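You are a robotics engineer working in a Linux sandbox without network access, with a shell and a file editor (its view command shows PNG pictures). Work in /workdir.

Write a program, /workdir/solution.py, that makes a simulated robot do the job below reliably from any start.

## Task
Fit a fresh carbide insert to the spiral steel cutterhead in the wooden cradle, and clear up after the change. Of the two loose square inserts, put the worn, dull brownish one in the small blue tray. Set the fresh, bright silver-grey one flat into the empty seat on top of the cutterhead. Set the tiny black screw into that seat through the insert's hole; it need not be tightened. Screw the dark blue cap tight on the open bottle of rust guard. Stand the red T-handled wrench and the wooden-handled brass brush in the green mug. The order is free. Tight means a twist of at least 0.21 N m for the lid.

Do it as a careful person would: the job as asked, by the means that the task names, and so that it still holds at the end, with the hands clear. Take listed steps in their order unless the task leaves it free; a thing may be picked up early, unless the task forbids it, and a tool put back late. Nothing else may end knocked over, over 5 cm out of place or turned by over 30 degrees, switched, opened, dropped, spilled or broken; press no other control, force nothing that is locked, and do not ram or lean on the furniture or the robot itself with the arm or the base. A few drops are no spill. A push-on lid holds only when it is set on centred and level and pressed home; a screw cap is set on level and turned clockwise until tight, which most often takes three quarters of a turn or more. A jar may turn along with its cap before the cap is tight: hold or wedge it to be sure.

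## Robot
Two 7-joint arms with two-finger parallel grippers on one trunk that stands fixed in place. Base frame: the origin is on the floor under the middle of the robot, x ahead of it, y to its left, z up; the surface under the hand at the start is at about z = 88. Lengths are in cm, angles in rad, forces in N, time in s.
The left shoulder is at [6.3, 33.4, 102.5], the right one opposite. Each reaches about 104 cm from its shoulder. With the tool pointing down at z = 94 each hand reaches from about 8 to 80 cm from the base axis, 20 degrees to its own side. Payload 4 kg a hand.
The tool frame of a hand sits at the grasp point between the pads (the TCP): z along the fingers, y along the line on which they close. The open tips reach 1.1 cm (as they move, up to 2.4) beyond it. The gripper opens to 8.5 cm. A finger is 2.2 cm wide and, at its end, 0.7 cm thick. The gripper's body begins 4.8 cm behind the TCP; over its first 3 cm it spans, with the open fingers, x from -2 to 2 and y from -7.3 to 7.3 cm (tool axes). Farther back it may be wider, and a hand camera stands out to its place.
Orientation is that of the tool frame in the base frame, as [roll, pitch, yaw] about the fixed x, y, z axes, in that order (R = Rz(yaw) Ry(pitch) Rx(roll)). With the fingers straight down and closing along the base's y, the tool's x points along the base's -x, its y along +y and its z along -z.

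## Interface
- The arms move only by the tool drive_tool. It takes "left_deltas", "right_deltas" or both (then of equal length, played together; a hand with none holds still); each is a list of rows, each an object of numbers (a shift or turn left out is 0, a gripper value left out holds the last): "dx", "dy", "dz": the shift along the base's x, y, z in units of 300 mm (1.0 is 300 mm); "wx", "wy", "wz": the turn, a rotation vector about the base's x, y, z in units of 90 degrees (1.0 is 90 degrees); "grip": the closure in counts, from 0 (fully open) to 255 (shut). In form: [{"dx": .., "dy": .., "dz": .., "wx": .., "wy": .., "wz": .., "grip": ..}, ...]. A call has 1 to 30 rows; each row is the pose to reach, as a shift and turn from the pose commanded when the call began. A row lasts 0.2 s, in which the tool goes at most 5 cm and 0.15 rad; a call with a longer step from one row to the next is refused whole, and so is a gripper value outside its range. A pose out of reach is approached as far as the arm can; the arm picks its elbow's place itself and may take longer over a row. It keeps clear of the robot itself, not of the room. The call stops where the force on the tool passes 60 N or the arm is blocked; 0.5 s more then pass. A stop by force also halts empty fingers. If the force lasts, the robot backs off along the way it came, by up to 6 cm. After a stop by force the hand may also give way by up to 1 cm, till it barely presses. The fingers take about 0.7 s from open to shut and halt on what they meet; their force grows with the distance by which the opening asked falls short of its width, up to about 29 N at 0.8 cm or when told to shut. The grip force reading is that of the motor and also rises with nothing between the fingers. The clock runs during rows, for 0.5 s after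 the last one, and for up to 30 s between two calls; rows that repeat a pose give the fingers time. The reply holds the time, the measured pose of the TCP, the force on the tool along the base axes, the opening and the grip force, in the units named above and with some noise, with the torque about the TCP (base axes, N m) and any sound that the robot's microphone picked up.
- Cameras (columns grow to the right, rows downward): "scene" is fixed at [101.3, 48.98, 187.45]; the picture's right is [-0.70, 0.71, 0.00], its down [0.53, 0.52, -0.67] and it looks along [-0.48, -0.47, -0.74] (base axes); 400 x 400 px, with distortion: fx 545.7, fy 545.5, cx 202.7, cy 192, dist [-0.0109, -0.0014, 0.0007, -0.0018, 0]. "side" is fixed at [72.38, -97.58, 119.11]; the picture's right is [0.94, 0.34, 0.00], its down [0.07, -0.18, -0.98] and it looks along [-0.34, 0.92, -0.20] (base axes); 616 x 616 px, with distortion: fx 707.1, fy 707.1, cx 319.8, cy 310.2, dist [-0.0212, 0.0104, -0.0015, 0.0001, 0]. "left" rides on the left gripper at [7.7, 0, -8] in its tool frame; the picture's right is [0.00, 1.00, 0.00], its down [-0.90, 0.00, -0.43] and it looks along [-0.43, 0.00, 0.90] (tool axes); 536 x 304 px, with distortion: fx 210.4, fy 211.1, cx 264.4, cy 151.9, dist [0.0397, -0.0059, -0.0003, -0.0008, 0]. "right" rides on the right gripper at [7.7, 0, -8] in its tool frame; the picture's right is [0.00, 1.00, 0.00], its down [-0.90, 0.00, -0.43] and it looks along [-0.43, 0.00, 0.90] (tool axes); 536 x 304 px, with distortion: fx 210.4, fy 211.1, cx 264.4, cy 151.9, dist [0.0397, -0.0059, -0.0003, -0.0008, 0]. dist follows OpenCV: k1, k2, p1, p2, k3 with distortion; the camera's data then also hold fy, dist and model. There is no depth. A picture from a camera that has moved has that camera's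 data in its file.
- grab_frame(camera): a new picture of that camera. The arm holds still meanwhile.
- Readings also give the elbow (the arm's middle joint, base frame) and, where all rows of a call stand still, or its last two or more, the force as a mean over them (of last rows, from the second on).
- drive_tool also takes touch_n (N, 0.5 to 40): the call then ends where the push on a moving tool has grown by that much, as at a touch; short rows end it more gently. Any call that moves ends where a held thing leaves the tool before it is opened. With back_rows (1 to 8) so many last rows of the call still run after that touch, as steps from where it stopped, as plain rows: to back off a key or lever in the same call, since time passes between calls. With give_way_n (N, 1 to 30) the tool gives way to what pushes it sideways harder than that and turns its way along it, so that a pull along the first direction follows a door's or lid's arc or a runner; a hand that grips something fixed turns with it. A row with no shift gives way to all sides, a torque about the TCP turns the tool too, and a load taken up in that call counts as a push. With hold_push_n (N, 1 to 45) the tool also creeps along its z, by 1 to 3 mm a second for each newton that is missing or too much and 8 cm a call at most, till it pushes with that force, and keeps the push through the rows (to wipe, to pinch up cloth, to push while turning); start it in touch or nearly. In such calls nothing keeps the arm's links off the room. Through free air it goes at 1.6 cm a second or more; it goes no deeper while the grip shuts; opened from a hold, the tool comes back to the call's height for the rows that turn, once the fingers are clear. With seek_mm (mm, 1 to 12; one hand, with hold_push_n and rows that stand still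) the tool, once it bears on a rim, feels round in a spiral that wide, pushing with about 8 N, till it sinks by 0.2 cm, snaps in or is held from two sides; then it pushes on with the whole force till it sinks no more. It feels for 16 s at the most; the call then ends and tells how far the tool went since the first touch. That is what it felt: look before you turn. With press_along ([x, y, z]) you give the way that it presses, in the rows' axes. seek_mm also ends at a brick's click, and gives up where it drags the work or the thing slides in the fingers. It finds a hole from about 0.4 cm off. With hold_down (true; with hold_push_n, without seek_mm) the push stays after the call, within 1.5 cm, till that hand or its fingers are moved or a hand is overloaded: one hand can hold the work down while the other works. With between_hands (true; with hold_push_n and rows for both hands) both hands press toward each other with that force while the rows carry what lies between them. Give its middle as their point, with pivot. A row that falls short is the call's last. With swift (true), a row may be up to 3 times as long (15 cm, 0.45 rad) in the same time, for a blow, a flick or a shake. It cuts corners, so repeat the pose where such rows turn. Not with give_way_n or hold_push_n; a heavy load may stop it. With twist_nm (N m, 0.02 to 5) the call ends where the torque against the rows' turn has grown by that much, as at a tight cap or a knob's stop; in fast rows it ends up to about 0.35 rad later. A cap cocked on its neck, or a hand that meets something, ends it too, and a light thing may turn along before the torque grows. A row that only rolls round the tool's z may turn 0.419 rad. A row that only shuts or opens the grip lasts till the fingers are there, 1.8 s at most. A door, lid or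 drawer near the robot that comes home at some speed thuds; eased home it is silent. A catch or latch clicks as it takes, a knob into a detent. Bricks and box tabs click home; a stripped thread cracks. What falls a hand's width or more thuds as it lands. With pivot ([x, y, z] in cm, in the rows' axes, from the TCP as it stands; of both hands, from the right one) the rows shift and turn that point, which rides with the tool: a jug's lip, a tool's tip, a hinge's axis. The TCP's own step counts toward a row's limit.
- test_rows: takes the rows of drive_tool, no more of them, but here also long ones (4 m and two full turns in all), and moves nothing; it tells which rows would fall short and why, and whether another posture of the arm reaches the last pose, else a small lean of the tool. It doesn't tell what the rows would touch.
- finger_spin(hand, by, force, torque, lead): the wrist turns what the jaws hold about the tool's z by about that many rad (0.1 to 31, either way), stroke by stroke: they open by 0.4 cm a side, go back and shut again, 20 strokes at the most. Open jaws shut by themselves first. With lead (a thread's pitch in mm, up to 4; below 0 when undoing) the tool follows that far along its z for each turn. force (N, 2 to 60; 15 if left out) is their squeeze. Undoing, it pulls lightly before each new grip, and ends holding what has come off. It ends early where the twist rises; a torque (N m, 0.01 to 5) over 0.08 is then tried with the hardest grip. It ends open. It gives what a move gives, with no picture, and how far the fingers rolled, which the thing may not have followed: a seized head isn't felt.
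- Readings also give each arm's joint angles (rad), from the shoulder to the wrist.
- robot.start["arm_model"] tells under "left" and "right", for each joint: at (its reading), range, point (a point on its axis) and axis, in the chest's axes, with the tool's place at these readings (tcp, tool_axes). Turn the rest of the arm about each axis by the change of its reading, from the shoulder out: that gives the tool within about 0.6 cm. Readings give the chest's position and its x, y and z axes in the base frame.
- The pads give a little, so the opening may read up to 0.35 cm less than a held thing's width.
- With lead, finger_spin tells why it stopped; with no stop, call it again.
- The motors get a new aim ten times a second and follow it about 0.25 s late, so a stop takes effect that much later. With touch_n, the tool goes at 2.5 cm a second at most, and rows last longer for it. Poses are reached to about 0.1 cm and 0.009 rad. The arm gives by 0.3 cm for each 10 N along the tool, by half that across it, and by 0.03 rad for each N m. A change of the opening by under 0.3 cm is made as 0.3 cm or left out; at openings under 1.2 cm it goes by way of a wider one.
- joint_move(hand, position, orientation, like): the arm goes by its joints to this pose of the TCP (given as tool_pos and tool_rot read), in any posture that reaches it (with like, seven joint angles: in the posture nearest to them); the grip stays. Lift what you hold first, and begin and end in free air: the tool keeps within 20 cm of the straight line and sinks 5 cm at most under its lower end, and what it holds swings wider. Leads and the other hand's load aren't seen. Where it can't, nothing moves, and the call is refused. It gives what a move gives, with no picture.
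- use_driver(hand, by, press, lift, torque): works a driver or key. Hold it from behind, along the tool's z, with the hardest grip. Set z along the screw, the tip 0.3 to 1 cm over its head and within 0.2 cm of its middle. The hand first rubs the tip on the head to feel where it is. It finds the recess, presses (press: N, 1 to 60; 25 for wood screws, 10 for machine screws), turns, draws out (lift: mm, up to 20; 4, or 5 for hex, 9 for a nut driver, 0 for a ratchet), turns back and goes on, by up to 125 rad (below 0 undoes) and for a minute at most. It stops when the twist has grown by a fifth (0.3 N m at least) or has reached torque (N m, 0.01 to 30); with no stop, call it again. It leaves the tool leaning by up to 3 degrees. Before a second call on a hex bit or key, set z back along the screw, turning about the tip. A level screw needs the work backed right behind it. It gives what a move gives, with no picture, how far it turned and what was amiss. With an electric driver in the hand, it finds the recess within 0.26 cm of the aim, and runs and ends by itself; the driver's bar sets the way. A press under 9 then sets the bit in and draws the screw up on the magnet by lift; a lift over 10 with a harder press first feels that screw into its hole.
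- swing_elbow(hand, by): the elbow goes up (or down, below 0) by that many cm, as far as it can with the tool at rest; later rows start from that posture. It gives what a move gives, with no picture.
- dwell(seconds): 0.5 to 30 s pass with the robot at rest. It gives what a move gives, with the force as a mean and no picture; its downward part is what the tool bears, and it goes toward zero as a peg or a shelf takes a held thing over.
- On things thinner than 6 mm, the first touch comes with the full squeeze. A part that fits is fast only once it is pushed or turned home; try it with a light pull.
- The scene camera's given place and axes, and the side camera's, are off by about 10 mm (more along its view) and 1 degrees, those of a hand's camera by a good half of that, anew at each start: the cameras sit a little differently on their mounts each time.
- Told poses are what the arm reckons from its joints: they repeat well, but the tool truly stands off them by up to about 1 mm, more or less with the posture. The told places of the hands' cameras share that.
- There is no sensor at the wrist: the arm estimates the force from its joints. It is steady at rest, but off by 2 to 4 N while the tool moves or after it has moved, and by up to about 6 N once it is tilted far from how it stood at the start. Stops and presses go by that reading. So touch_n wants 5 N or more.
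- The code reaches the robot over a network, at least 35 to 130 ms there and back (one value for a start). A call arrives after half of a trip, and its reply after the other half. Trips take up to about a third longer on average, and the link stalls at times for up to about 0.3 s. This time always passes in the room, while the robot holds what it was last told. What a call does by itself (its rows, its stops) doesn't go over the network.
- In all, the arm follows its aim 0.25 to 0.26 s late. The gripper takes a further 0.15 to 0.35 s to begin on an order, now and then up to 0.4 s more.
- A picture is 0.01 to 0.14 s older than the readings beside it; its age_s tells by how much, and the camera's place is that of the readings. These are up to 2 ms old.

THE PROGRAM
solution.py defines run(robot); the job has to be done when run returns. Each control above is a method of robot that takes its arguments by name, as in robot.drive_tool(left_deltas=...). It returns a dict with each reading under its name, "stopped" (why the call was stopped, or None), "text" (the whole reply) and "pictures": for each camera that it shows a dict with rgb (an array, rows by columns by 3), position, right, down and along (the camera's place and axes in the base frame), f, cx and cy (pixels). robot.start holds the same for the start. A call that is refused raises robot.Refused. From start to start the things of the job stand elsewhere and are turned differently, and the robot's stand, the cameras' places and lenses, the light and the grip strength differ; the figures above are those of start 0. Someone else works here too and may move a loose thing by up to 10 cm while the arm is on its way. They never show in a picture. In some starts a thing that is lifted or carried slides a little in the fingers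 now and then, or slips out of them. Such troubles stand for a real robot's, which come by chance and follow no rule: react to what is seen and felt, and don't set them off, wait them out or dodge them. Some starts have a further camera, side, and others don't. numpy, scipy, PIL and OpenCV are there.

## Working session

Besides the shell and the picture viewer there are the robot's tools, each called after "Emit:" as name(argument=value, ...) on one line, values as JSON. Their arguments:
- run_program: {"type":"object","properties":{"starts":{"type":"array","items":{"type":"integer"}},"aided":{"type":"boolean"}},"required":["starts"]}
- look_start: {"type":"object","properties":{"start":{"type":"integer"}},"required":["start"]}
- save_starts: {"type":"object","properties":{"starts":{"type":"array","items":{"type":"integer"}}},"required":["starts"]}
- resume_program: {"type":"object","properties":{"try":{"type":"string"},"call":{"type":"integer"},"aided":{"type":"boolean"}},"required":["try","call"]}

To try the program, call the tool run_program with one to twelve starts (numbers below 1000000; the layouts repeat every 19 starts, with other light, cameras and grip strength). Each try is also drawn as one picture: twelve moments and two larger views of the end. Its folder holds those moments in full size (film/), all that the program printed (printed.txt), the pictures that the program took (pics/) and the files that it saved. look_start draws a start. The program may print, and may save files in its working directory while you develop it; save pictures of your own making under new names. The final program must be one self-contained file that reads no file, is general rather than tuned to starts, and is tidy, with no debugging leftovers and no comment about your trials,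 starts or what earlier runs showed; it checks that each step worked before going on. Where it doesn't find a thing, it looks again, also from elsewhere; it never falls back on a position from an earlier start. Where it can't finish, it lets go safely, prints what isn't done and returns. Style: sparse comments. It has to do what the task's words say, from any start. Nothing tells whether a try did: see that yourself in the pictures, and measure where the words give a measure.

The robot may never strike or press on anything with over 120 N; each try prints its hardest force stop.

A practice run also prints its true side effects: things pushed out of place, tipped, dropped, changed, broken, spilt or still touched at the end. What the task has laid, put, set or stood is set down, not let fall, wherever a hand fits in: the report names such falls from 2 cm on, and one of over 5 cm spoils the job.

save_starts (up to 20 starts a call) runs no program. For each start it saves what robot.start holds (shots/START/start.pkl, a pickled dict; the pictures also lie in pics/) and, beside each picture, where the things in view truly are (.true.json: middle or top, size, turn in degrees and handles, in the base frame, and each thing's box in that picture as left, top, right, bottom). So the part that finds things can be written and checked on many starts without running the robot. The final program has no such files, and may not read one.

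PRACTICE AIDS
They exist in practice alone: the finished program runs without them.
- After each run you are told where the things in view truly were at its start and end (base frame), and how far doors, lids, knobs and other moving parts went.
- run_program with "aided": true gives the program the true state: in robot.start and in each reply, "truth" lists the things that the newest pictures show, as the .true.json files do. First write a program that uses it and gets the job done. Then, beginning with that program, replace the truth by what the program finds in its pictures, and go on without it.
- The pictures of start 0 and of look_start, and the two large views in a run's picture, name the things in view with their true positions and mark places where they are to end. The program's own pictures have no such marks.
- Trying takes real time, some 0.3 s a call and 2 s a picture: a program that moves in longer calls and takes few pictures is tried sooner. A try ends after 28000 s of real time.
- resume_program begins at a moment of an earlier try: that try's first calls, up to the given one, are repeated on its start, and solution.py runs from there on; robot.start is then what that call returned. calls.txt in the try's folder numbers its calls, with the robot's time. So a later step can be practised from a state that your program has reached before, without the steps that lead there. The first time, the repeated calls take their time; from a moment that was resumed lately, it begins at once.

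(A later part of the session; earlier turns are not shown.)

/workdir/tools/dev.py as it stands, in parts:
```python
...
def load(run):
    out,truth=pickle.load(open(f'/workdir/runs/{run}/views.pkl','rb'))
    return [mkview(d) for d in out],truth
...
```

```bash
cd /workdir; cat src/b_room.py src/c_arm.py
```

```text
def fingertip(width):
    """How far the tips reach beyond the TCP at this opening."""
    return math.sqrt(5.75 ** 2 - (width / 2 - 0.57) ** 2) - 3.36


def hand_balls(width):
    """The gripper as balls (x, y, z, radius) in the tool frame; the first FINGER_BALLS are its fingers."""
    h, tip = width / 2, fingertip(width)
    knuckle, joint = np.array([h + 2.55, tip - 5.1]), np.array([5.55 + 0.16 * h, -6.4 - 0.55 * h])
    finger = [(0.6, h + 0.35, tip - 0.5, 0.5), (0.6, h + 0.4, tip - 1.3, 0.5), (0.5, h + 0.6, tip - 2.2, 0.65),
              (0.55, h + 0.75, tip - 3.2, 0.8), (0.55, h + 1.3, tip - 4.2, 0.85), (1.3, h + 0.7, tip - 4.6, 0.7)]
    finger += [(0.55, *(knuckle + (joint - knuckle) * f), 0.75) for f in (0, 0.33, 0.67, 1)]
    finger += [(1.2, h / 2 + 1, -5.5, 0.85)]
    balls = [(x * sx, y * sy, z, r) for x, y, z, r in finger for sx in (1, -1) for sy in (1, -1)]
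    balls += [(0, 2.2, -7.3, 2.6), (0, -2.2, -7.3, 2.6), (0, 0, -10.5, 4.0), (7.7, 0, -10.2, 2.3), (5, 0, -11.5, 1.6),
              (-4.3, 1, -9.3, 1.8), (-4.3, -1, -9.3, 1.8), (-4.3, 0, -11, 2.2), (6.8, 2.6, -15.3, 2.5),
              (6.8, -2.6, -15.3, 2.5)] + [(0, 0, -z, 4.8) for z in (15, 19, 23, 27, 31)]
    return np.array(balls)


FINGER_BALLS = 44
NOTHING = np.zeros((0, 4))


def placed(balls, pose):
    return np.c_[balls[:, :3] @ pose[1].T + pose[0], balls[:, 3]]


def block(centre, yaw, half, top, corner=0.0, wall=None):
    """Distance to an upright prism with round corners, hollow if it has a wall."""
    axes = turn(UP * yaw)[:, :2]

    def distance(points):
        d = np.abs((points - centre) @ axes) - half + corner
        side = np.linalg.norm(np.maximum(d, 0), axis=-1) + np.minimum(d.max(-1), 0) - corner
        if wall:
            side = np.abs(side + wall / 2) - wall / 2
        over = points[..., 2] - top
        return np.hypot(np.maximum(side, 0), np.maximum(over, 0)) + np.minimum(np.maximum(side, over), 0)
    return distance


def post(centre, radius, top, wall=None):
    return block(centre, 0.0, (radius, radius), top, radius, wall)


def bar(a, b, radius):
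    def distance(points):
        f = np.clip((points - a) @ (b - a) / ((b - a) @ (b - a)), 0, 1)
        return np.linalg.norm(points - a - f[..., None] * (b - a), axis=-1) - radius
    return distance


def shapes_of(name, spot):
    p, along = spot.p, heading(spot.yaw)
    if name == "bottle":
        return [post(p, BOTTLE_WIDE / 2, BENCH + 12.5), post(p, 2.2, BENCH + 14), post(p, CAP_WIDE / 2, p[2] + 0.5)]
    if name == "mug":
        return [post(p, MUG_WIDE / 2, p[2], 0.45), block(p + along * 5.8, spot.yaw, (1.9, 0.7), p[2] - 0.8)]
    if name == "tray":
        return [block(p, spot.yaw, TRAY_HALF, p[2], 0.3, 0.4)]
    if name == "cap":
        return [post(p, CAP_WIDE / 2, p[2])]
    if name == "seat":
        yaw = spot.yaw + HELIX + PI / 2
        core, axis = p - UP * 2.95, heading(yaw)
        ends = [core + axis * s * 10.3 for s in (1, -1)]
        return [bar(core - axis * 7.3, core + axis * 7.3, 3.3), bar(*ends, 2.0), bar(core - axis * 13, core + axis * 13, 0.9),
                block(p, yaw, (14, 4.2), BENCH + 1.2), *(block(end, yaw, (1.0, 4.2), BENCH + 4.6) for end in ends)]
    return []


HELIX = math.radians(18)

# A long tool's frame sits at the end that goes into the mug: x along it, z up as it lies on the bench.
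Rod = namedtuple("Rod", "high balls")
RODS = {
    "wrench": Rod(0.97, np.array([(x, 0, 0, 0.3) for x in np.arange(0.3, 10, 0.8)]
                                 + [(11, y, 0, 1.0) for y in np.arange(-3.2, 3.3, 0.8)])),
    "brush": Rod(0.9, np.array([(x, 0, z, 0.55) for x in np.arange(0.5, 19.6, 1.0) for z in (-0.35, 0.35)]
                               + [(x, 1.5, z, 0.55) for x in np.arange(0.6, 7, 1.0) for z in (-0.3, 0.3)])),
}


def rod_balls(name, spot):
    return RODS[name].balls * [1, spot.side, 1, 1]


def rod_frame(spot):
    return spot.p, turn(UP * spot.yaw)


def cloud(balls):
    def distance(points):
        return (np.linalg.norm(points[..., None, :] - balls[:, :3], axis=-1) - balls[:, 3]).min(-1)
    return distance


class Arm:
    """Motion of one arm and its gripper."""

    def __init__(self, cell, side):
        self.cell, self.side, self.sign = cell, side, 1 if side == "left" else -1
        self.chain = Chain(cell.state, side)
        self.load = NOTHING
        self.other = None
        first = View(cell.state["pictures"][side])
        self.mount = compose(invert(self.pose), (first.position, Rotation.from_matrix(first.axes).as_matrix()))

    def read(self, name):
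        return np.array(self.cell.state[f"{self.side}_{name}"], float)

    @property
    def pose(self):
        return self.read("tool_pos"), Rotation.from_euler("xyz", self.read("tool_rot")).as_matrix()

    @property
    def opening(self):
        return float(self.read("opening"))

    @property
    def squeeze(self):
        return float(self.read("finger_force"))

    def look(self):
        return View(self.cell.call("grab_frame", camera=self.side)["pictures"][self.side], self)

    def eye_pose(self, eye, R):
        """The tool pose that puts the camera at eye."""
        return np.asarray(eye, float) - R @ self.mount[0], R

    def play(self, poses, width=None, **options):
        """Drive through poses; returns why the arm stopped, or None."""
        p0, R0 = self.pose
        for first in range(0, len(poses), 30):
            part = poses[first:first + 30]
            rows = [dict(zip(("dx", "dy", "dz", "wx", "wy", "wz"),
                             np.r_[(p - p0) / 30, turn_vector(R @ R0.T) / (PI / 2)].tolist())) for p, R in part]
            if width is not None:
                for row in rows:
                    row["grip"] = float(np.clip(255 * (1 - width / WIDE), 0, 255))
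            reply = self.cell.call("drive_tool", **{f"{self.side}_deltas": rows}, **options)
            if reply["stopped"] or "out of reach" in reply["text"]:
                return reply["stopped"] or "out of reach"
            p0, R0 = part[-1]
        return None

    def grip(self, width, rows=1, **options):
        self.play([self.pose] * rows, width, **options)

    def line(self, goal, pace=4.0, **options):
        """Go straight to goal; a stop on the way is trouble."""
        for _ in range(3):
            stop = self.play(sweep(self.pose, goal, pace) + [goal], **options)
            if not stop:
                return
            if "held thing" not in stop:
                break
            self.cell.check_load(self)
        raise Trouble(f"{self.side} arm: {stop}")

    def feel(self, shift, pace=0.1, force=6.0):
        """Shift the tool until it touches; returns whether it did."""
        p, R = self.pose
        stop = self.play(sweep((p, R), (p + shift, R), pace), touch_n=force)
        if stop and "reach" in stop:
            raise Trouble(f"{self.side} arm: {stop}")
        return bool(stop)

    def settle(self, goal, within=0.06):
        """Come to goal closely; very short moves are not made, so each correction goes by way of a hop."""
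        self.line(goal, 1.0)
        for _ in range(4):
            if apart(self.pose[0], goal[0]) < within and abs(self.pose[0][2] - goal[0][2]) < 2 * within:
                break
            self.play([raised(goal, 0.3)] * 2 + [goal] * 2)

    def balls(self, poses, elbows, width, load):
        """For each pose, the balls of the hand, the forearm and the load."""
        hand = hand_balls(width)
        shares = np.array([0.2, 0.4, 0.6, 0.8, 1.0])[:, None]
        return np.array([np.vstack([
            placed(hand, pose), np.c_[self.chain.wrist(pose) * (1 - shares) + elbow * shares, np.full(5, 5.0)],
            placed(load, pose)]) for pose, elbow in zip(poses, elbows)])

    def body(self):
        elbow, shares = self.read("elbow"), np.linspace(0, 0.8, 5)[:, None]
        upper = np.c_[self.chain.shoulder * (1 - shares) + elbow * shares, np.full(5, 6.0)]
        balls = self.balls([self.pose], [elbow], self.opening, self.load)[0]
        return np.vstack([balls[:FINGER_BALLS:2] + [0, 0, 0, 0.5], balls[FINGER_BALLS:], upper])

    def room(self, poses, elbows, width, load, skip=(), company=True):
        """For each pose, the least distance to the things on the bench and to the other arm."""
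        balls = self.balls(poses, elbows, width, load)
        shapes = [shape for name, parts in self.cell.shapes.items() if name not in skip for shape in parts]
        gaps = np.min([shape(balls[..., :3]) for shape in shapes], axis=0) - balls[..., 3]
        bulk = slice(FINGER_BALLS, balls.shape[1] - len(load))
        gaps[:, bulk] = np.minimum(gaps[:, bulk], balls[:, bulk, 2] - balls[:, bulk, 3] - CLUTTER + 1.0)
        if company:
            gaps = np.minimum(gaps, cloud(self.other.body())(balls[..., :3]) - balls[..., 3] - 1.0)
        return gaps.min(1)

    def ease(self, poses, width, load=NOTHING, skip=()):
        """How well the arm can stand at these poses: 1 with room to spare, below 0 if it cannot."""
        found = [self.chain.posture(pose) for pose in poses]
        if any(posture is None for posture in found):
            return -9.0
        slack = min(self.chain.slack(q) for q, _ in found)
        if slack < 0.05:
            return slack - 5.0
        room = self.room(poses, [elbow for _, elbow in found], width, load, skip, company=False).min()
        return min((slack - 0.05) / 0.4, room / 1.5, 1.0) + 0.05 * min(slack, 1.0)

    def lifted(self, pose, z):
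        """The pose at least as high as z, drawn toward the shoulder as far as the reach asks."""
        p, R = at_height(pose[0], max(z, pose[0][2])), pose[1]
        inward = unit(at_height(self.chain.shoulder - self.chain.wrist(pose), 0))
        limit = min(self.chain.upper + self.chain.fore - 2.5, max(norm(self.chain.wrist(pose) - self.chain.shoulder), 68))
        for _ in range(40):
            if norm(self.chain.wrist((p, R)) - self.chain.shoulder) <= limit + 0.01 or p[2] == pose[0][2]:
                break
            p = p + inward
        return p, R

    def route(self, q, start, goal, pace, skip):
        """The lowest path with room to spare, else the best one; returns its merit, poses and last joint angles."""
        best = (-99.0, [], q)
        hand = np.vstack([hand_balls(self.opening)[:FINGER_BALLS], self.load])
        ends = [self.room([pose], [self.chain.shoulder + UP * 40], self.opening, self.load, skip)[0] for pose in (start, goal)]
        ways = (0, 1, -1)
        for z in (BENCH + 8, BENCH + 14, BENCH + 18, BENCH + 23, BENCH + 29, BENCH + 36, BENCH + 43):
            top, over = self.lifted(start, z), self.lifted(goal, z)
            rise = [pose for a, b in self.stairs(start, top) for pose in sweep(a, b, 0.7 * pace)]
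            fall = [pose for b, a in self.stairs(goal, over)[::-1] for pose in sweep(a, b, 0.7 * pace)]
            tries = []
            for way in ways:
                across = self.chain.swing(top, over, pace, way)
                if way == 0 or len(across) < 64:
                    tries.append((*self.chain.follow(q, rise + across + fall), across, way))
                    if tries[-1][1] > 0.08:
                        ways = (way, *(w for w in ways if w != way))
                        break
            end, slack, elbows, across, _ = max(tries, key=lambda t: t[1])
            path = rise + across + fall
            if len(elbows) < len(path):
                continue
            wanted = np.r_[np.full(len(rise), min(0.8, ends[0] - 0.4)), np.full(len(across), 2.5),
                           np.full(len(fall), min(0.8, ends[1] - 0.4))]
            for pose, end_room in zip((start, goal), ends):
                gone = np.array([norm(p - pose[0]) + 8 * norm(R - pose[1]) for p, R in path])
                wanted = np.minimum(wanted, min(1.0, end_room - 0.4) + 0.15 * gone)
            spare = (self.room(path, elbows, self.opening, self.load, skip) - wanted).min()
            lowest = min((lambda b: (b[:, 2] - b[:, 3]).min())(placed(hand, pose)) for pose in across)
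            merit = min(spare, 20 * (slack - 0.03), lowest - CLUTTER - 0.3)
            if merit > best[0]:
                best = merit, path, end
            if merit >= 0:
                break
        return best

    @staticmethod
    def stairs(low, high):
        """Legs from a pose to its lifted one, straight up at first."""
        climb = high[0][2] - low[0][2]
        if climb < 0.01:
            return []
        if apart(low[0], high[0]) < 0.01 or climb < 3:
            return [(low, high)]
        return [(low, raised(low, 2.5)), (raised(low, 2.5), high)]

    def leap(self, pose):
        """Go by the joints into the tidy posture; returns whether the robot agreed."""
        found = self.chain.posture(pose)
        try:
            return found is not None and not self.cell.call(
                "joint_move", hand=self.side, position=pose[0].tolist(), like=found[0].tolist(),
                orientation=Rotation.from_matrix(pose[1]).as_euler("xyz").tolist())["stopped"]
        except self.cell.robot.Refused:
            return False

    def tidy(self, q, pose):
        found = self.chain.posture(pose)
        return found is not None and abs(q[2]) < 0.8 and abs(q[6] - found[0][6]) < 1.6

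    def reset(self, pace=4.0):
        """Rise to free air and take the tidy posture there."""
        home = at_height(self.chain.shoulder + heading(self.sign * 0.2) * 38, BENCH + 36), attitude(self.sign * 0.2)
        top = self.lifted(self.pose, BENCH + 34)
        self.play([pose for a, b in self.stairs(self.pose, top) for pose in sweep(a, b, pace)] or [top])
        if not self.leap(home):
            self.play(self.route(self.read("joint angles"), self.pose, home, pace, ())[1] or [self.pose])
            self.leap(home)

    def go(self, goal, pace=4.0, skip=()):
        """Travel to goal clear of everything known."""
        fresh = False
        for _ in range(5):
            merit, path, q = self.route(self.read("joint angles"), self.pose, goal, pace, skip)
            untidy = not len(self.load) and not self.tidy(q, goal)
            if (merit < -0.3 or untidy) and not fresh:
                self.reset(pace)
                fresh = True
                continue
            if merit < -1.0:
                break
            stop = self.play(path + [goal])
            if not stop:
                if norm(self.pose[0] - goal[0]) > 0.3:
                    self.line(goal)
                return
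            if "held thing" in stop:
                self.cell.check_load(self)
            elif fresh or "reach" not in stop:
                raise Trouble(f"{self.side} arm: {stop}")
        raise Trouble(f"the {self.side} arm finds no way there")

    def park(self):
        goal = at_height(self.chain.shoulder + heading(self.sign * 0.8) * 34, BENCH + 34), attitude(self.sign * 0.8)
        if norm(self.pose[0] - goal[0]) > 2:
            self.go(goal)
```

```bash
cd /workdir; cat old/src1/a_core.py | sed -n 1,200p; cat old/src1/x_dev.py; cat tools/dev.py tools/truth.py
```

```text
import math

import cv2
import numpy as np
from scipy.optimize import least_squares
from scipy.spatial.transform import Rotation

PI = math.pi
UP = np.array([0.0, 0.0, 1.0])
DOWN = np.diag([1.0, -1.0, -1.0])
SHUT = 8.53


class Trouble(Exception):
    """A step did not work out."""


def norm(v):
    return float(np.linalg.norm(v))


def unit(v):
    return np.asarray(v, float) / max(norm(v), 1e-9)


def turn(vector):
    return cv2.Rodrigues(np.asarray(vector, float))[0]


def turn_vector(matrix):
    return Rotation.from_matrix(matrix).as_rotvec()


def heading(angle):
    return np.array([math.cos(angle), math.sin(angle), 0.0])


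def bearing(v):
    return math.atan2(v[1], v[0])


def wrap(angle, period=2 * PI):
    return (angle + period / 2) % period - period / 2


def at_height(p, z):
    return np.array([p[0], p[1], z], float)


def attitude(yaw, lean=0.0):
    """Tool pointing down with its camera toward yaw, its fingers swung that way by lean."""
    return turn(UP * yaw) @ turn([0, -lean, 0]) @ DOWN


def split_attitude(R):
    axis = np.cross(-UP, R[:, 2])
    swing = unit(axis) * math.atan2(norm(axis), -R[2, 2])
    return swing, bearing((turn(-swing) @ R)[:, 0])


class Chain:
    """Kinematics of one arm."""

    def __init__(self, start, side):
        model = start["arm_model"][side]
        axes, origin = np.array(start["chest axes"], float).T, np.array(start["chest position"], float)
        self.zero = np.array(model["at"], float)
        self.low, self.high = np.array(model["range"], float).T
        self.points = np.array(model["point"]) @ axes.T + origin
        self.axes = np.array([unit(a) for a in np.array(model["axis"]) @ axes.T])
        self.tcp = axes @ model["tcp"] + origin
        self.tool = Rotation.from_matrix(axes @ np.array(model["tool_axes"]).T).as_matrix()
        tip, self.upright, points, upright_axes = self.forward(np.zeros(7))
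        self.shoulder = np.array([*points[0, :2], points[1, 2]])
        self.upper, self.fore = points[3, 2] - points[1, 2], points[5, 2] - points[3, 2]
        self.hand = tip[2] - points[5, 2]
        self.signs = np.sign(upright_axes[:, 1] + upright_axes[:, 2])

    def forward(self, q):
        R, t = np.eye(3), np.zeros(3)
        points, axes = np.empty((7, 3)), np.empty((7, 3))
        for i in range(7):
            points[i], axes[i] = R @ self.points[i] + t, R @ self.axes[i]
            R = R @ turn(self.axes[i] * (q[i] - self.zero[i]))
            t = points[i] - R @ self.points[i]
        return R @ self.tcp + t, R @ self.tool, points, axes

    def slack(self, q):
        return float(np.minimum(q - self.low, self.high - q).min())

    def posture(self, p, R):
        """Joint angles with the elbow up, or None out of reach."""
        reach = p - self.hand * R[:, 2] - self.shoulder
        bend = (reach @ reach - self.upper ** 2 - self.fore ** 2) / (2 * self.upper * self.fore)
        if abs(bend) >= 1:
            return None
        elbow = math.acos(bend)
        lift = math.atan2(norm(reach[:2]), reach[2]) - math.atan2(
            self.fore * math.sin(elbow), self.upper + self.fore * bend)
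        W = (turn(UP * bearing(reach)) @ turn([0, lift + elbow, 0])).T @ R @ self.upright.T
        wrist = [math.atan2(W[1, 2], W[0, 2]), math.acos(np.clip(W[2, 2], -1, 1)), math.atan2(W[2, 1], -W[2, 0])]
        return np.array([bearing(reach), lift, 0, elbow, *wrist]) * self.signs

    def comfort(self, p, R):
        """Least distance (rad) from a joint's end or a singular posture."""
        q = self.posture(p, R)
        return -1.0 if q is None else min(self.slack(q), q[3] - 0.2, abs(q[5]) - 0.15, 2.3 - abs(q[4]))

    def follow(self, q, poses):
        """Joint angles at the end of a path of poses and the least slack on the way."""
        least = PI
        for p, R in poses:
            for _ in range(6):
                tip, tool, points, axes = self.forward(q)
                miss = np.r_[(p - tip) / 30, cv2.Rodrigues(R @ tool.T)[0].ravel()]
                if norm(miss) < 0.003:
                    break
                J = np.vstack([np.cross(axes, tip - points).T / 30, axes.T])
                q = q + J.T @ np.linalg.solve(J @ J.T + 1e-3 * np.eye(6), miss)
            least = min(least, self.slack(q), 0.5 - 50 * norm(miss))
            if least < -0.2:
                break
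        return q, least


def sweep(a, b, way=0, pace=4.0):
    """Poses from a to b; way adds whole turns about the vertical."""
    (s0, y0), (s1, y1) = split_attitude(a[1]), split_attitude(b[1])
    spin = wrap(y1 - y0) + way * 2 * PI
    count = max(1, math.ceil(max(norm(b[0] - a[0]) / pace, (abs(spin) + norm(s1 - s0)) / 0.13)))
    return [(a[0] + (b[0] - a[0]) * f, turn(s0 + (s1 - s0) * f) @ attitude(y0 + spin * f))
            for f in np.arange(1, count + 1) / count]


class View:
    """A picture with the pose of its camera."""

    def __init__(self, picture, position=None, axes=None):
        self.rgb = np.ascontiguousarray(picture["rgb"])
        self.focal = np.array([picture["f"], picture.get("fy", picture["f"])], float)
        self.middle = np.array([picture["cx"], picture["cy"]], float)
        self.dist = np.array(picture.get("dist", np.zeros(5)), float)
        self.position = np.array(picture["position"], float) if position is None else position
        self.axes = np.array([picture["right"], picture["down"], picture["along"]], float).T if axes is None else axes

    def distort(self, x, y):
        k1, k2, p1, p2, k3 = self.dist
        r2 = np.minimum(x * x + y * y, 3.0)
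        gain = 1 + r2 * (k1 + r2 * (k2 + r2 * k3))
        return (x * gain + 2 * p1 * x * y + p2 * (r2 + 2 * x * x),
                y * gain + 2 * p2 * x * y + p1 * (r2 + 2 * y * y))

    def project(self, points):
        c = (np.asarray(points, float) - self.position) @ self.axes
        depth = np.maximum(c[..., 2], 1e-2)
        return np.stack(self.distort(c[..., 0] / depth, c[..., 1] / depth), -1) * self.focal + self.middle

    def rays(self, pixels):
        goal = (np.asarray(pixels, float) - self.middle) / self.focal
        xy = goal
        for _ in range(8):
            xy = xy + goal - np.stack(self.distort(xy[..., 0], xy[..., 1]), -1)
        return np.concatenate([xy, np.ones_like(xy[..., :1])], -1) @ self.axes.T

    def hit(self, pixels, z):
        rays = self.rays(pixels)
        return self.position + rays * ((z - self.position[2]) / np.minimum(rays[..., 2:], -1e-3))
import pickle
LOG=open('log.txt','w')
def log(*a):
    print(*[np.round(x,2) if isinstance(x,(float,np.ndarray)) else x for x in a],file=LOG,flush=True)
class Cell:
    def __init__(self, robot):
        self.robot, self.state = robot, dict(robot.start)
        self.truth={}; self.views=[]; self.n=0
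        self.note(robot.start)
    def note(self,r):
        for t in r.get('truth') or []: self.truth[t['name']+('_top' if 'top' in t else '')]=t
    def call(self, name, **arguments):
        reply = getattr(self.robot, name)(**arguments)
        self.n+=1
        self.note(reply)
        if "time_s" in reply:
            self.state.update(reply)
            odd=[l for l in reply['text'].split('\n') if not l.startswith(('left','right','chest','time_s')) or 'reach' in l]
            if odd: log('   #',self.n,name,reply['time_s'],odd)
        return reply
rad=math.radians
def snap(arm,tag):
    v=arm.look(); arm.cell.views.append(dict(tag=tag,**v.__dict__))
    cv2.imwrite(f'v_{tag}.png',v.rgb[:,:,::-1])
    return v
def st(a,tag):
    log(tag,'#%d'%a.cell.n,a.pose[0],a.read('tool_rot'),'F',a.read('ft_force'),'T',a.read('ft_torque'),'open',a.opening,a.read('finger_force'))
def go(a,p,R,**k):
    path,sl=a.route([(np.array(p,float),R)])
    if sl<0.02: log('slack',sl)
    return a.play(path+path[-1:],**k)
def fine(a,p,R):
    p=np.array(p,float)
    a.line(p+[0,0,0.5],R,rest=1)
    e=a.pose[0]-a.aim[0]; Re=a.pose[1]@a.aim[1].T
    a.line(p-e,R,rest=1)
def tr(cell,n):
    t=cell.truth[n]; return np.array(t.get('centre',t.get('top'))),rad(t['yaw'])
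def show(cell,*names):
    for n in names: log('  truth',n,{k:v for k,v in cell.truth.get(n,{}).items() if k in('centre','yaw','tilt','foot_top_z')})
def begin(robot):
    cell=Cell(robot)
    arms={s:Arm(cell,s) for s in ('left','right')}
    for s,a in arms.items():
        a.line(at_height(a.aim[0],120))
    arms['left'].leap(np.array([28,58,120.]),attitude(rad(45)))
    arms['right'].leap(np.array([45,-30,120.]),attitude(0))
    return cell,arms
def finish(cell):
    pickle.dump((cell.views,cell.truth),open('views.pkl','wb'))
def resumed(robot):
    cell=Cell(robot)
    now={s:None for s in ('left','right')}
    cell.state['pictures']={s:cell.call('grab_frame',camera=s)['pictures'][s] for s in now}
    if 'right_tool_pos' not in cell.state:
        pics=cell.state['pictures']; cell.call('dwell',seconds=0.5); cell.state['pictures']=pics
    return cell,{s:Arm(cell,s) for s in now}
def light(a,width,lo=3,hi=12,**k):
    w=width-0.08
    for t in range(6):
        a.play([a.aim]*4,width+0.38,**k)
        a.play([a.aim]*4,w,**k); f=float(a.read('finger_force'))
        log('   squeeze',w,a.opening,f)
        if lo<f<hi: break
        w+=0.025 if f>=hi else -0.025
def pinch(a,p,y,off=0):
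    R=attitude(y)
    a.grip(2.3)
    go(a,at_height(p,96),R)
    fine(a,at_height(p,90.8)+heading(y)*off,R)
    a.line(at_height(a.aim[0],90.0),pace=0.1,touch_n=6)
    light(a,1.5,hold_push_n=5)
    st(a,'grip')
    a.line(at_height(a.aim[0],93),pace=0.5); st(a,'lift')
import sys,pickle,glob,os,time
import numpy as np,cv2
np.set_printoptions(precision=3,suppress=True,linewidth=220)
for f in sorted(glob.glob('/workdir/src/[a-w]_*.py')):
    exec(compile(open(f).read(),f,'exec'))
def mkview(d):
    v=View.__new__(View); v.__dict__.update(d)
    if isinstance(v.rgb,bytes): v.rgb=cv2.imdecode(np.frombuffer(v.rgb,np.uint8),1)
    return v
def load(run):
    out,truth=pickle.load(open(f'/workdir/runs/{run}/views.pkl','rb'))
    return [mkview(d) for d in out],truth
def save(name,ims,cols=None,rgb=True):
    if not isinstance(ims,list): ims=[ims]
    ims=[np.dstack([i]*3) if i.ndim==2 else i for i in ims]
    ims=[np.clip(i,0,255).astype(np.uint8) for i in ims]
    cols=cols or len(ims)
    H=max(i.shape[0] for i in ims);W=max(i.shape[1] for i in ims)
    ims=[cv2.copyMakeBorder(i,0,H-i.shape[0],0,W-i.shape[1],0) for i in ims]
    while len(ims)%cols: ims.append(np.zeros_like(ims[0]))
    o=np.vstack([np.hstack(ims[i:i+cols]) for i in range(0,len(ims),cols)])
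    cv2.imwrite(f'/workdir/view/{name}.png',o[:,:,::-1] if rgb else o)
def zoom(i,s): return cv2.resize(i,None,fx=s,fy=s,interpolation=cv2.INTER_CUBIC)
def label(i,t,y=12):
    i=np.ascontiguousarray(i); cv2.putText(i,str(t),(2,y),0,0.42,(255,255,0),1); return i
import json,pickle,glob
def truth(s):
    th={}
    for f in glob.glob(f'/workdir/shots/{s}/pics/*.true.json'):
        for t in json.load(open(f))['things']:
            k=t['name']+('_top' if 'top' in t else '')
            th[k]=t
    return th
def start(s): return pickle.load(open(f'/workdir/shots/{s}/start.pkl','rb'))
```

```bash
cd /workdir; cat tools/fing.py tools/cal.py; cat old/src1/y_phys7.py old/src1/y_phys3.py; python3 -c "
import json
d=json.load(open('shots/0/pics/000_scene.true.json')) if __import__('os').path.exists('shots/0/pics/000_scene.true.json') else None
print(d)
"; ls shots/0 shots/0/pics
```

```text
from cal import *
def samp(img,uv):
    uv=np.asarray(uv,np.float32); sh=uv.shape[:-1]
    from scipy.ndimage import map_coordinates
    return map_coordinates(img,[uv[...,1].ravel(),uv[...,0].ravel()],order=1,mode='nearest').reshape(sh)
PAR=dict(tip=1.08,half=4.265,back=-1.1,e3=0.0,e4=0.11,e5=0.74,front=1.1,L=3.75,r=0.5)
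def model(P,w=8.53):
    h=w/2+P['half']-4.265; tip=P['tip']+math.sqrt(5.75**2-(w/2-0.57)**2)-4.4
    pts=[];dirs=[];kind=[]
    # dir: step toward the brighter side, and tangent
    for s in (1,-1):
        def add(k,a,b,n,d):
            a,b=np.array(a,float),np.array(b,float)
            for f in np.linspace(0,1,n):
                pts.append((a+(b-a)*f)*[1,s,1]);dirs.append((np.array(d)*[1,s,1],unit(b-a)*[1,s,1]));kind.append(k)
        add(1,(P['back'],h,tip-0.9),(P['back'],h,tip-3.3),30,(0,-1,0))
        add(2,(-0.4,h,tip),(0.4,h,tip),8,(0,-1,0))
        cx,cz=1.1-P['r']+P['r']*0.83+P['e3']*0.83,tip-P['r']+P['r']*0.56+P['e3']*0.56
        add(3,(cx,h+0.15,cz),(cx,h+0.6,cz),6,(1,0,0))
        add(4,(P['front'],h+P['e4'],tip-0.8),(P['front'],h+P['e4'],tip-3.5),20,(0,1,0))
        add(5,(P['front'],h+P['e5'],tip-1.5),(P['front'],h+P['e5'],tip-3.5),15,(0,-1,0))
    d=np.array(dirs)
    return np.array(pts),d[:,0],d[:,1],np.array(kind)
def normals(v,X,D,Tn):
    uv=v.project(X);t=v.project(X+0.01*Tn)-uv;n=np.c_[t[:,1],-t[:,0]];n/=np.linalg.norm(n,axis=1)[:,None]
    return uv,n*np.sign(((v.project(X+0.01*D)-uv)*n).sum(1))[:,None]
def edges(g,uv,n,reach):
    s=np.arange(-reach-2,reach+2.01,0.25)
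    pr=samp(g,uv[:,None]+s[None,:,None]*n[:,None])
    from scipy.ndimage import gaussian_filter1d
    d=gaussian_filter1d(pr,2.5,axis=1,order=1)*4
    k=d[:,8:-8].argmax(1)+8;i=np.arange(len(k))
    a,b,c=d[i,k-1],d[i,k],d[i,k+1]
    off=s[k]+0.25*np.clip(0.5*(a-c)/np.minimum(a-2*b+c,-1e-9),-1,1)
    return uv+off[:,None]*n,b
def toolview(v,m):
    w=View.__new__(View);w.__dict__.update(v.__dict__);w.position,w.axes=m;return w
def fit(v,g,m0,P,use=(1,2,3,4,5),fixR=False):
    X,D,Tn,kind=model(P)
    w=toolview(v,m0)
    uv,n=normals(w,X,D,Tn)
    gs=cv2.GaussianBlur(g,(0,0),2);gx,gy=cv2.Sobel(gs,-1,1,0),cv2.Sobel(gs,-1,0,1)
    k=kind<=3
    a=np.arange(-1.6,1.61,0.16);G=np.stack(np.meshgrid(a,a,a),-1).reshape(-1,3)
    U=w.project(X[k][::2][None]-G[:,None]); N=n[k][::2]; wt=np.where(kind[k][::2]==3,4,1)
    sc=((samp(gx,U)*N[:,0]+samp(gy,U)*N[:,1])*wt).sum(1)
    m=(m0[0]+G[sc.argmax()],m0[1])
    k=np.isin(kind,use)
    for reach in (3,2,1.5):
        uv,n=normals(toolview(v,m),X,D,Tn)
        e,st=edges(g,uv,n,reach)
        ok=(uv[:,1]<300)&(st>2)
        def f(x):
            return np.r_[((toolview(v,(m[0]+x[:3],m[1]@turn(x[3:]))).project(X)-e)*n).sum(1)[ok&k],x[3:]*(1e4 if fixR else 1)]
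        x=least_squares(f,np.zeros(6),loss='cauchy',f_scale=0.3,x_scale=[1,1,1,.1,.1,.1]).x
        m=(m[0]+x[:3],m[1]@turn(x[3:]))
    r=((toolview(v,m).project(X)-e)*n).sum(1)
    return m,(e,n,ok,kind,r,st)
if __name__=='__main__':
    cal=pickle.load(open('cal0.pkl','rb'));ims=[];data={}
    for s in range(6):
        vs,tr=load(f'005_start{s}')
        for side in ('left','right'):
            V=[v for v in vs if v.side==side and v.tag[0]=='s']
            g=np.mean([cv2.cvtColor(v.rgb,cv2.COLOR_RGB2GRAY) for v in V],0).astype(np.float32)
            m0=mount_of(V[0])
            m,(e,n,ok,kind,r,st)=fit(V[0],g,m0,PAR)
            c=cal[s,side][0]
            print(s,side,m[0]-c[0],np.degrees(turn_vector(c[1].T@m[1])),[ '%.2f/%.2f'%(r[ok&(kind==k)].mean(),r[ok&(kind==k)].std()) for k in range(1,6)])
            data[s,side]=(m,e,n,ok)
            im=zoom(np.dstack([255*(g/255)**.6]*3)[170:,100:440],4).astype(np.uint8)
            for u in toolview(V[0],m).project(model(PAR)[0]): cv2.circle(im,tuple(np.round((u-[100,170]+0.5)*4-0.5).astype(int)),1,(255,0,0),-1)
            ims.append(im)
    save('a',ims[:3],1)
    pickle.dump(data,open('fing0.pkl','wb'))
from dev import *
def remount(v,m):
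    p,R=v.tool; v.position=p+R@m[0]; v.axes=R@m[1]
def mount_of(v):
    p,R=v.tool; return R.T@(v.position-p),R.T@v.axes
def hand_mask(v):
    # pixels covered by the gripper, generous
    m=np.full(v.rgb.shape[:2],255,np.uint8)
    h=v.opening/2
    p,R=v.tool
    for s in (1,-1):
        for box in ([(-1.6,1.7),(h-0.6,h+1.9),(-3,2.2 if h>3.5 else 3.1)],[(-2.3,2.6),(0,h+3.8),(-7,-1.8)]):
            P=np.array([[x,s*y,z] for x in box[0] for y in box[1] for z in box[2]])
            cv2.fillConvexPoly(m,cv2.convexHull(np.clip(v.project(P@R.T+p),-2000,2000).astype(np.int32)),0)
    return m
def ortho(v,x0,x1,y0,y1,res,z,img=None):
    X,Y=np.meshgrid(np.arange(x0,x1,res),np.arange(y0,y1,res),indexing='ij')
    uv=v.project(np.dstack([X,Y,np.full_like(X,z)])).astype(np.float32)
    return cv2.remap(v.rgb if img is None else img,uv[...,0],uv[...,1],cv2.INTER_CUBIC),cv2.remap(hand_mask(v),uv[...,0],uv[...,1],cv2.INTER_NEAREST)
def ties(vs,z,reach):
    res=0.15;x0,y0=18,-70
    O=[]
    for v in vs:
        g=np.log(cv2.cvtColor(v.rgb,cv2.COLOR_RGB2GRAY).astype(np.float32)+10)
        o,m=ortho(v,x0,95,y0,70,res,z,g)
        o=cv2.GaussianBlur(o,(0,0),0.9)-cv2.GaussianBlur(o,(0,0),4)
        O.append((o,cv2.erode(m,np.ones((41,41),np.uint8))))
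    T=[];h=12
    for i in range(len(vs)):
        o,m=O[i]
        oc=np.clip(o,-0.03,0.03)
        pts=cv2.goodFeaturesToTrack(oc,250,0.01,14,mask=m,blockSize=13)
        if pts is None: continue
        for j in range(i+1,len(vs)):
            o2,m2=O[j]
            for c,r in pts[:,0].astype(int):
                if not m2[r,c] or min(r,c,o.shape[0]-r-1,o.shape[1]-c-1)<h+reach: continue
                t=o[r-h:r+h+1,c-h:c+h+1]
                s=cv2.matchTemplate(o2[r-h-reach:r+h+reach+1,c-h-reach:c+h+reach+1],t,cv2.TM_CCOEFF_NORMED)
                _,best,_,(a,b)=cv2.minMaxLoc(s)
                if best<0.55 or min(a,b)<1 or max(a,b)>2*reach-1: continue
                n=s[b-1:b+2,a-1:a+2]
                g=np.array([n[2,1]-n[0,1],n[1,2]-n[1,0]])/2
                cr=(n[2,2]+n[0,0]-n[0,2]-n[2,0])/4
                H=-np.array([[n[2,1]+n[0,1]-2*n[1,1],cr],[cr,n[1,2]+n[1,0]-2*n[1,1]]])
                if np.linalg.eigvalsh(H)[0]<0.01: continue
                d=np.array([b-reach,a-reach])+np.linalg.solve(H,g)
                A=np.array([x0+r*res,y0+c*res,z]);B=A+np.r_[d*res,0]
                T.append((i,j,vs[i].project(A),vs[j].project(B),np.linalg.cholesky(H/0.15).T,t.std()))
    return T
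def solve(vs,T,m0,z,scale,fixt=None):
    I=np.array([t[0] for t in T]);J=np.array([t[1] for t in T])
    W=np.array([t[4] for t in T])
    ra=np.array([vs[t[0]].rays(t[2])@vs[t[0]].axes for t in T]); rb=np.array([vs[t[1]].rays(t[3])@vs[t[1]].axes for t in T])
    P=np.array([v.tool[0] for v in vs]);Rs=np.array([v.tool[1] for v in vs])
    def mk(x): return (m0[0]+x[:3] if fixt is None else fixt(m0[1]@turn(x[3:6]))),m0[1]@turn(x[3:6])
    def hit(k,r,m,z):
        c=P[k]+Rs[k]@m[0]; d=np.einsum('nij,nj->ni',Rs[k],r@m[1].T)
        return c+d*((z-c[:,2])/d[:,2])[:,None]
    def f(x):
        m=mk(x); d=(hit(I,ra,m,z+x[6])-hit(J,rb,m,z+x[6]))[:,:2]
        return np.r_[np.einsum('nij,nj->ni',W,d).ravel(),x[:3]*0.01]
    x=np.zeros(7)
    for sc in scale:
        x=least_squares(f,x,loss='cauchy',f_scale=sc,x_scale=[1,1,1,.03,.03,.03,1]).x
    r=f(x)[:-3].reshape(-1,2)
    return mk(x),z+x[6],np.linalg.norm(r,axis=1)
def calibrate(vs):
    m0=mount_of(vs[0]);m=m0;z=88.
    for reach,scale in ((14,(0.5,0.15,0.05)),(4,(0.05,0.025))):
        T=ties(vs,z,reach)
        m,z,r=solve(vs,T,m,z,scale)
        for v in vs: remount(v,m)
    return m,z,r,m0,T
if __name__=='__main__':
    out={}
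    for s in range(6):
        vs,tr=load(f'005_start{s}')
        for side in ('left','right'):
            V=[v for v in vs if v.side==side and v.tag[0]=='s']
            t=time.time()
            m,z,r,m0,T=calibrate(V)
            print(s,side,m[0],m[0]-m0[0],np.degrees(turn_vector(m0[1].T@m[1])),round(z,3),len(r),(r<0.05).sum(),np.median(r).round(3),round(time.time()-t,1))
            out[s,side]=m,z
    pickle.dump(out,open('cal0.pkl','wb'))
def run(robot):
    cell,arms=begin(robot); a=arms['right']
    n='carbide insert'
    p,y=tr(cell,n); y=wrap(y,PI/2)
    pinch(a,p,y,0); snap(a,'i3'); show(cell,n)
    s,sy=tr(cell,'top insert seat_top'); s[0]+=0.04
    a.line(at_height(a.aim[0],104))
    Y=rad(72); out=heading(rad(-18))
    go(a,at_height(s,104),attitude(Y))
    fine(a,at_height(s,98.4)+out*0.1,attitude(Y)); st(a,'over'); snap(a,'s0'); show(cell,n)
    a.line(at_height(a.aim[0],97.2),pace=0.1,touch_n=5); st(a,'touch'); snap(a,'s1'); show(cell,n)
    a.grip(1.9); st(a,'open'); snap(a,'s4'); show(cell,n)
    a.line(at_height(a.aim[0],101),pace=1); snap(a,'s5'); show(cell,n)
    go(a,*a.eye_pose(at_height(s,106),attitude(0,rad(10)))); snap(a,'s6')
    go(a,at_height(s,106),attitude(0))
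    p,y=tr(cell,'insert screw')
    go(a,at_height(p,106),attitude(0))
    a.grip(1.8)
    go(a,at_height(p,96),attitude(rad(60))); snap(a,'w0')
    fine(a,at_height(p,90.7),attitude(rad(60))); st(a,'screw above'); snap(a,'w1')
    light(a,1.0); st(a,'grip'); snap(a,'w2'); show(cell,'insert screw')
    a.line(at_height(a.aim[0],93),pace=1); st(a,'lift'); snap(a,'w3'); show(cell,'insert screw')
    a.line(at_height(a.aim[0],104))
    go(a,at_height(s,104),attitude(Y))
    fine(a,at_height(s,98.6)+out*0.05,attitude(Y)); st(a,'over'); snap(a,'w4'); show(cell,'insert screw','carbide insert')
    a.line(at_height(a.aim[0],97.2),pace=0.1,touch_n=5); st(a,'touch'); snap(a,'w5'); show(cell,'insert screw','carbide insert')
    a.grip(1.5); st(a,'open'); snap(a,'w6'); show(cell,'insert screw','carbide insert')
    a.line(at_height(a.aim[0],101),pace=1); snap(a,'w7'); show(cell,'insert screw','carbide insert')
    go(a,*a.eye_pose(at_height(s,106),attitude(0,rad(10)))); snap(a,'w8')
    go(a,*a.eye_pose(at_height(s,102)+[8,0,0],attitude(0,rad(-25)))); snap(a,'w9')
    finish(cell)
def pinch(a,p,y,off=0):
    R=attitude(y)
    a.grip(2.3)
    go(a,at_height(p,96),R)
    fine(a,at_height(p,90.8)+heading(y)*off,R)
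    a.line(at_height(a.aim[0],90.0),pace=0.1,touch_n=6)
    k=dict(hold_push_n=5); w=1.42
    for t in range(5):
        a.play([a.aim]*4,1.85,**k)
        a.play([a.aim]*4,w,**k); f=float(a.read('finger_force'))
        if 3<f<12: break
        w+=0.02 if f>=12 else -0.02
    st(a,'grip')
    a.line(at_height(a.aim[0],93),pace=0.5); st(a,'lift')
def run(robot):
    cell,arms=begin(robot); a=arms['right']
    n='carbide insert'
    p,y=tr(cell,n); y=wrap(y,PI/2)
    off=0.4
    pinch(a,p,y,off); snap(a,'i3'); show(cell,n)
    s,sy=tr(cell,'top insert seat_top')
    a.line(at_height(a.aim[0],104))
    Y=rad(-18)
    go(a,at_height(s,104),attitude(Y))
    fine(a,at_height(s,98.6)+heading(Y)*off,attitude(Y)); st(a,'over'); snap(a,'s0'); show(cell,n)
    a.line(at_height(a.aim[0],97.2),pace=0.1,touch_n=5); st(a,'touch along'); snap(a,'s1'); show(cell,n)
    a.grip(1.9); st(a,'open'); snap(a,'s4'); show(cell,n)
    a.line(at_height(a.aim[0],101),pace=1); snap(a,'s5'); show(cell,n)
    go(a,*a.eye_pose(at_height(s,107),attitude(0,rad(25)))); snap(a,'s6')
    go(a,at_height(s,106),attitude(0))
    p,y=tr(cell,'insert screw')
    go(a,at_height(p,106),attitude(0))
    a.grip(1.9)
    go(a,at_height(p,96),attitude(0)); snap(a,'w0')
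    fine(a,at_height(p,90.8),attitude(0)); st(a,'screw above'); snap(a,'w1')
    a.grip(0.7); st(a,'grip'); snap(a,'w2'); show(cell,'insert screw')
    a.line(at_height(a.aim[0],93),pace=1); st(a,'lift'); snap(a,'w3'); show(cell,'insert screw')
    a.line(at_height(a.aim[0],104))
    go(a,at_height(s,104),attitude(rad(-18)))
    fine(a,at_height(s,99),attitude(rad(-18))); st(a,'over'); snap(a,'w4'); show(cell,'insert screw','carbide insert')
    a.line(at_height(a.aim[0],97.2),pace=0.1,touch_n=5); st(a,'touch'); snap(a,'w5'); show(cell,'insert screw','carbide insert')
    a.grip(1.6); st(a,'open'); snap(a,'w6'); show(cell,'insert screw','carbide insert')
    a.line(at_height(a.aim[0],101),pace=1); snap(a,'w7'); show(cell,'insert screw','carbide insert')
    go(a,*a.eye_pose(at_height(s,107),attitude(0,rad(25)))); snap(a,'w8')
    go(a,at_height(s,110),attitude(0))
    # cap
    p,y=tr(cell,'lid'); b,_=tr(cell,'rust guard bottle')
    a.grip(5)
    go(a,at_height(p,110),attitude(0))
    go(a,at_height(p,95),attitude(0)); snap(a,'c0')
    fine(a,at_height(p,90.6),attitude(0)); snap(a,'c1')
    a.grip(2.0); st(a,'cap grip')
    a.line(at_height(p,112)); snap(a,'c2'); show(cell,'lid')
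    Y=rad(100)
    go(a,at_height(b,112),attitude(Y)); snap(a,'c3')
    fine(a,at_height(b,107.6),attitude(Y)); snap(a,'c4'); show(cell,'lid','rust guard bottle'); log(a.read('joint angles'))
    a.line(at_height(a.aim[0],104),pace=0.15,touch_n=6); st(a,'cap touch'); snap(a,'c5'); show(cell,'lid','rust guard bottle')
    a.play([a.aim]*6,hold_push_n=25); st(a,'press')
    for i in range(6):
        p,R=a.aim
        r=a.play([(p,turn(-UP*0.1*(k+1))@R) for k in range(8)],hold_push_n=25,twist_nm=0.4); st(a,'spin'); snap(a,f'c6{i}'); show(cell,'lid','rust guard bottle')
        if r: break
    finish(cell)
{'time_s': 0.0, 'things': [{'name': 'worn carbide insert', 'centre': [44.7, -28.6, 88.1], 'size': [1.5, 1.5, 0.2], 'yaw': 27.0, 'tilt': 0, 'foot_top_z': [88.0, 88.2], 'box': [121, 174, 129, 179]}, {'name': 'insert tray', 'centre': [50.5, -13.4, 88.8], 'size': [8.5, 6.0, 1.6], 'yaw': -170.0, 'tilt': 0, 'foot_top_z': [88.0, 89.6], 'box': [128, 203, 170, 240]}, {'name': 'carbide insert', 'centre': [44.2, -38.1, 88.1], 'size': [1.5, 1.5, 0.2], 'yaw': 96.0, 'tilt': 0, 'foot_top_z': [88.0, 88.2], 'box': [98, 154, 107, 160]}, {'name': 'top insert seat', 'top': [52.9, 7.0, 95.2], 'size': [1.7, 1.7], 'yaw': -108.0}, {'name': 'insert screw', 'centre': [46.1, -19.1, 88.4], 'size': [1.0, 1.0, 0.8], 'yaw': 156.0, 'tilt': 0, 'foot_top_z': [88.0, 88.8]}, {'name': 'rust guard bottle', 'centre': [35.7, -49.0, 96.1], 'size': [5.8, 5.8, 16.3], 'yaw': 50.0, 'tilt': 0, 'foot_top_z': [88.0, 104.3], 'box': [85, 71, 111, 129]}, {'name': 'star wrench', 'centre': [65.6, -16.4, 88.9], 'size': [8.0, 12.0, 2.0], 'yaw': -129.0, 'tilt': 1, 'foot_top_z': [87.8, 90.0], 'box': [63, 233, 118, 267]}, {'name': 'mug', 'top': [33.8, 3.9, 88.7], 'size': [5.1, 5.1], 'yaw': 60.0}, {'name': 'brass brush', 'centre':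 [61.1, 6.9, 88.9], 'size': [20.0, 1.8, 2.6], 'yaw': -87.0, 'tilt': 90, 'foot_top_z': [88.0, 89.8], 'box': [141, 273, 221, 334]}, {'name': 'helical cutterhead', 'centre': [52.9, 8.0, 92.3], 'size': [25.0, 6.6, 6.5], 'yaw': -90.0, 'tilt': 0, 'foot_top_z': [89.1, 95.6], 'box': [164, 234, 260, 314]}, {'name': 'mug', 'centre': [34.7, 5.5, 92.7], 'size': [11.6, 7.8, 9.5], 'yaw': 60.0, 'tilt': 0, 'foot_top_z': [88.0, 97.5], 'handles': [[37.3, 10.1, 93.5]], 'box': [237, 184, 275, 238]}, {'name': 'lid', 'centre': [30.0, -25.0, 88.8], 'size': [3.0, 3.0, 1.6], 'yaw': -90.0, 'tilt': 0, 'foot_top_z': [88.0, 89.6], 'box': [171, 147, 183, 159]}, {'name': 'cutterhead cradle', 'centre': [52.9, 7.0, 90.3], 'size': [28.0, 8.4, 4.6], 'yaw': -90.0, 'tilt': 0, 'foot_top_z': [88.0, 92.6], 'box': [147, 230, 271, 337]}, {'name': 'polishing block', 'centre': [53.4, -26.0, 89.6], 'size': [7.0, 5.0, 3.2], 'yaw': -5.0, 'tilt': 0, 'foot_top_z': [88.0, 91.2], 'box': [87, 183, 123, 214]}, {'name': 'walnut panel', 'centre': [55.9, -39.0, 88.9], 'size': [14.0, 12.0, 1.8], 'yaw': -90.0, 'tilt': 0, 'foot_top_z': [88.0, 89.8], 'box': [25, 149, 100, 207]}, {'name': 'bench dog', 'centre': [68.4, 11.9, 89.1], 'size': [2.5, 2.5, 6.4], 'yaw': -10.0, 'tilt': 86, 'foot_top_z': [87.7, 90.6], 'box': [157, 325, 184, 359]}]}
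shots/0:
pics
start.pkl

shots/0/pics:
000_left.json
000_left.png
000_left.true.json
000_right.json
000_right.png
000_right.true.json
000_scene.json
000_scene.png
000_scene.true.json
000_side.json
000_side.png
000_side.true.json
```

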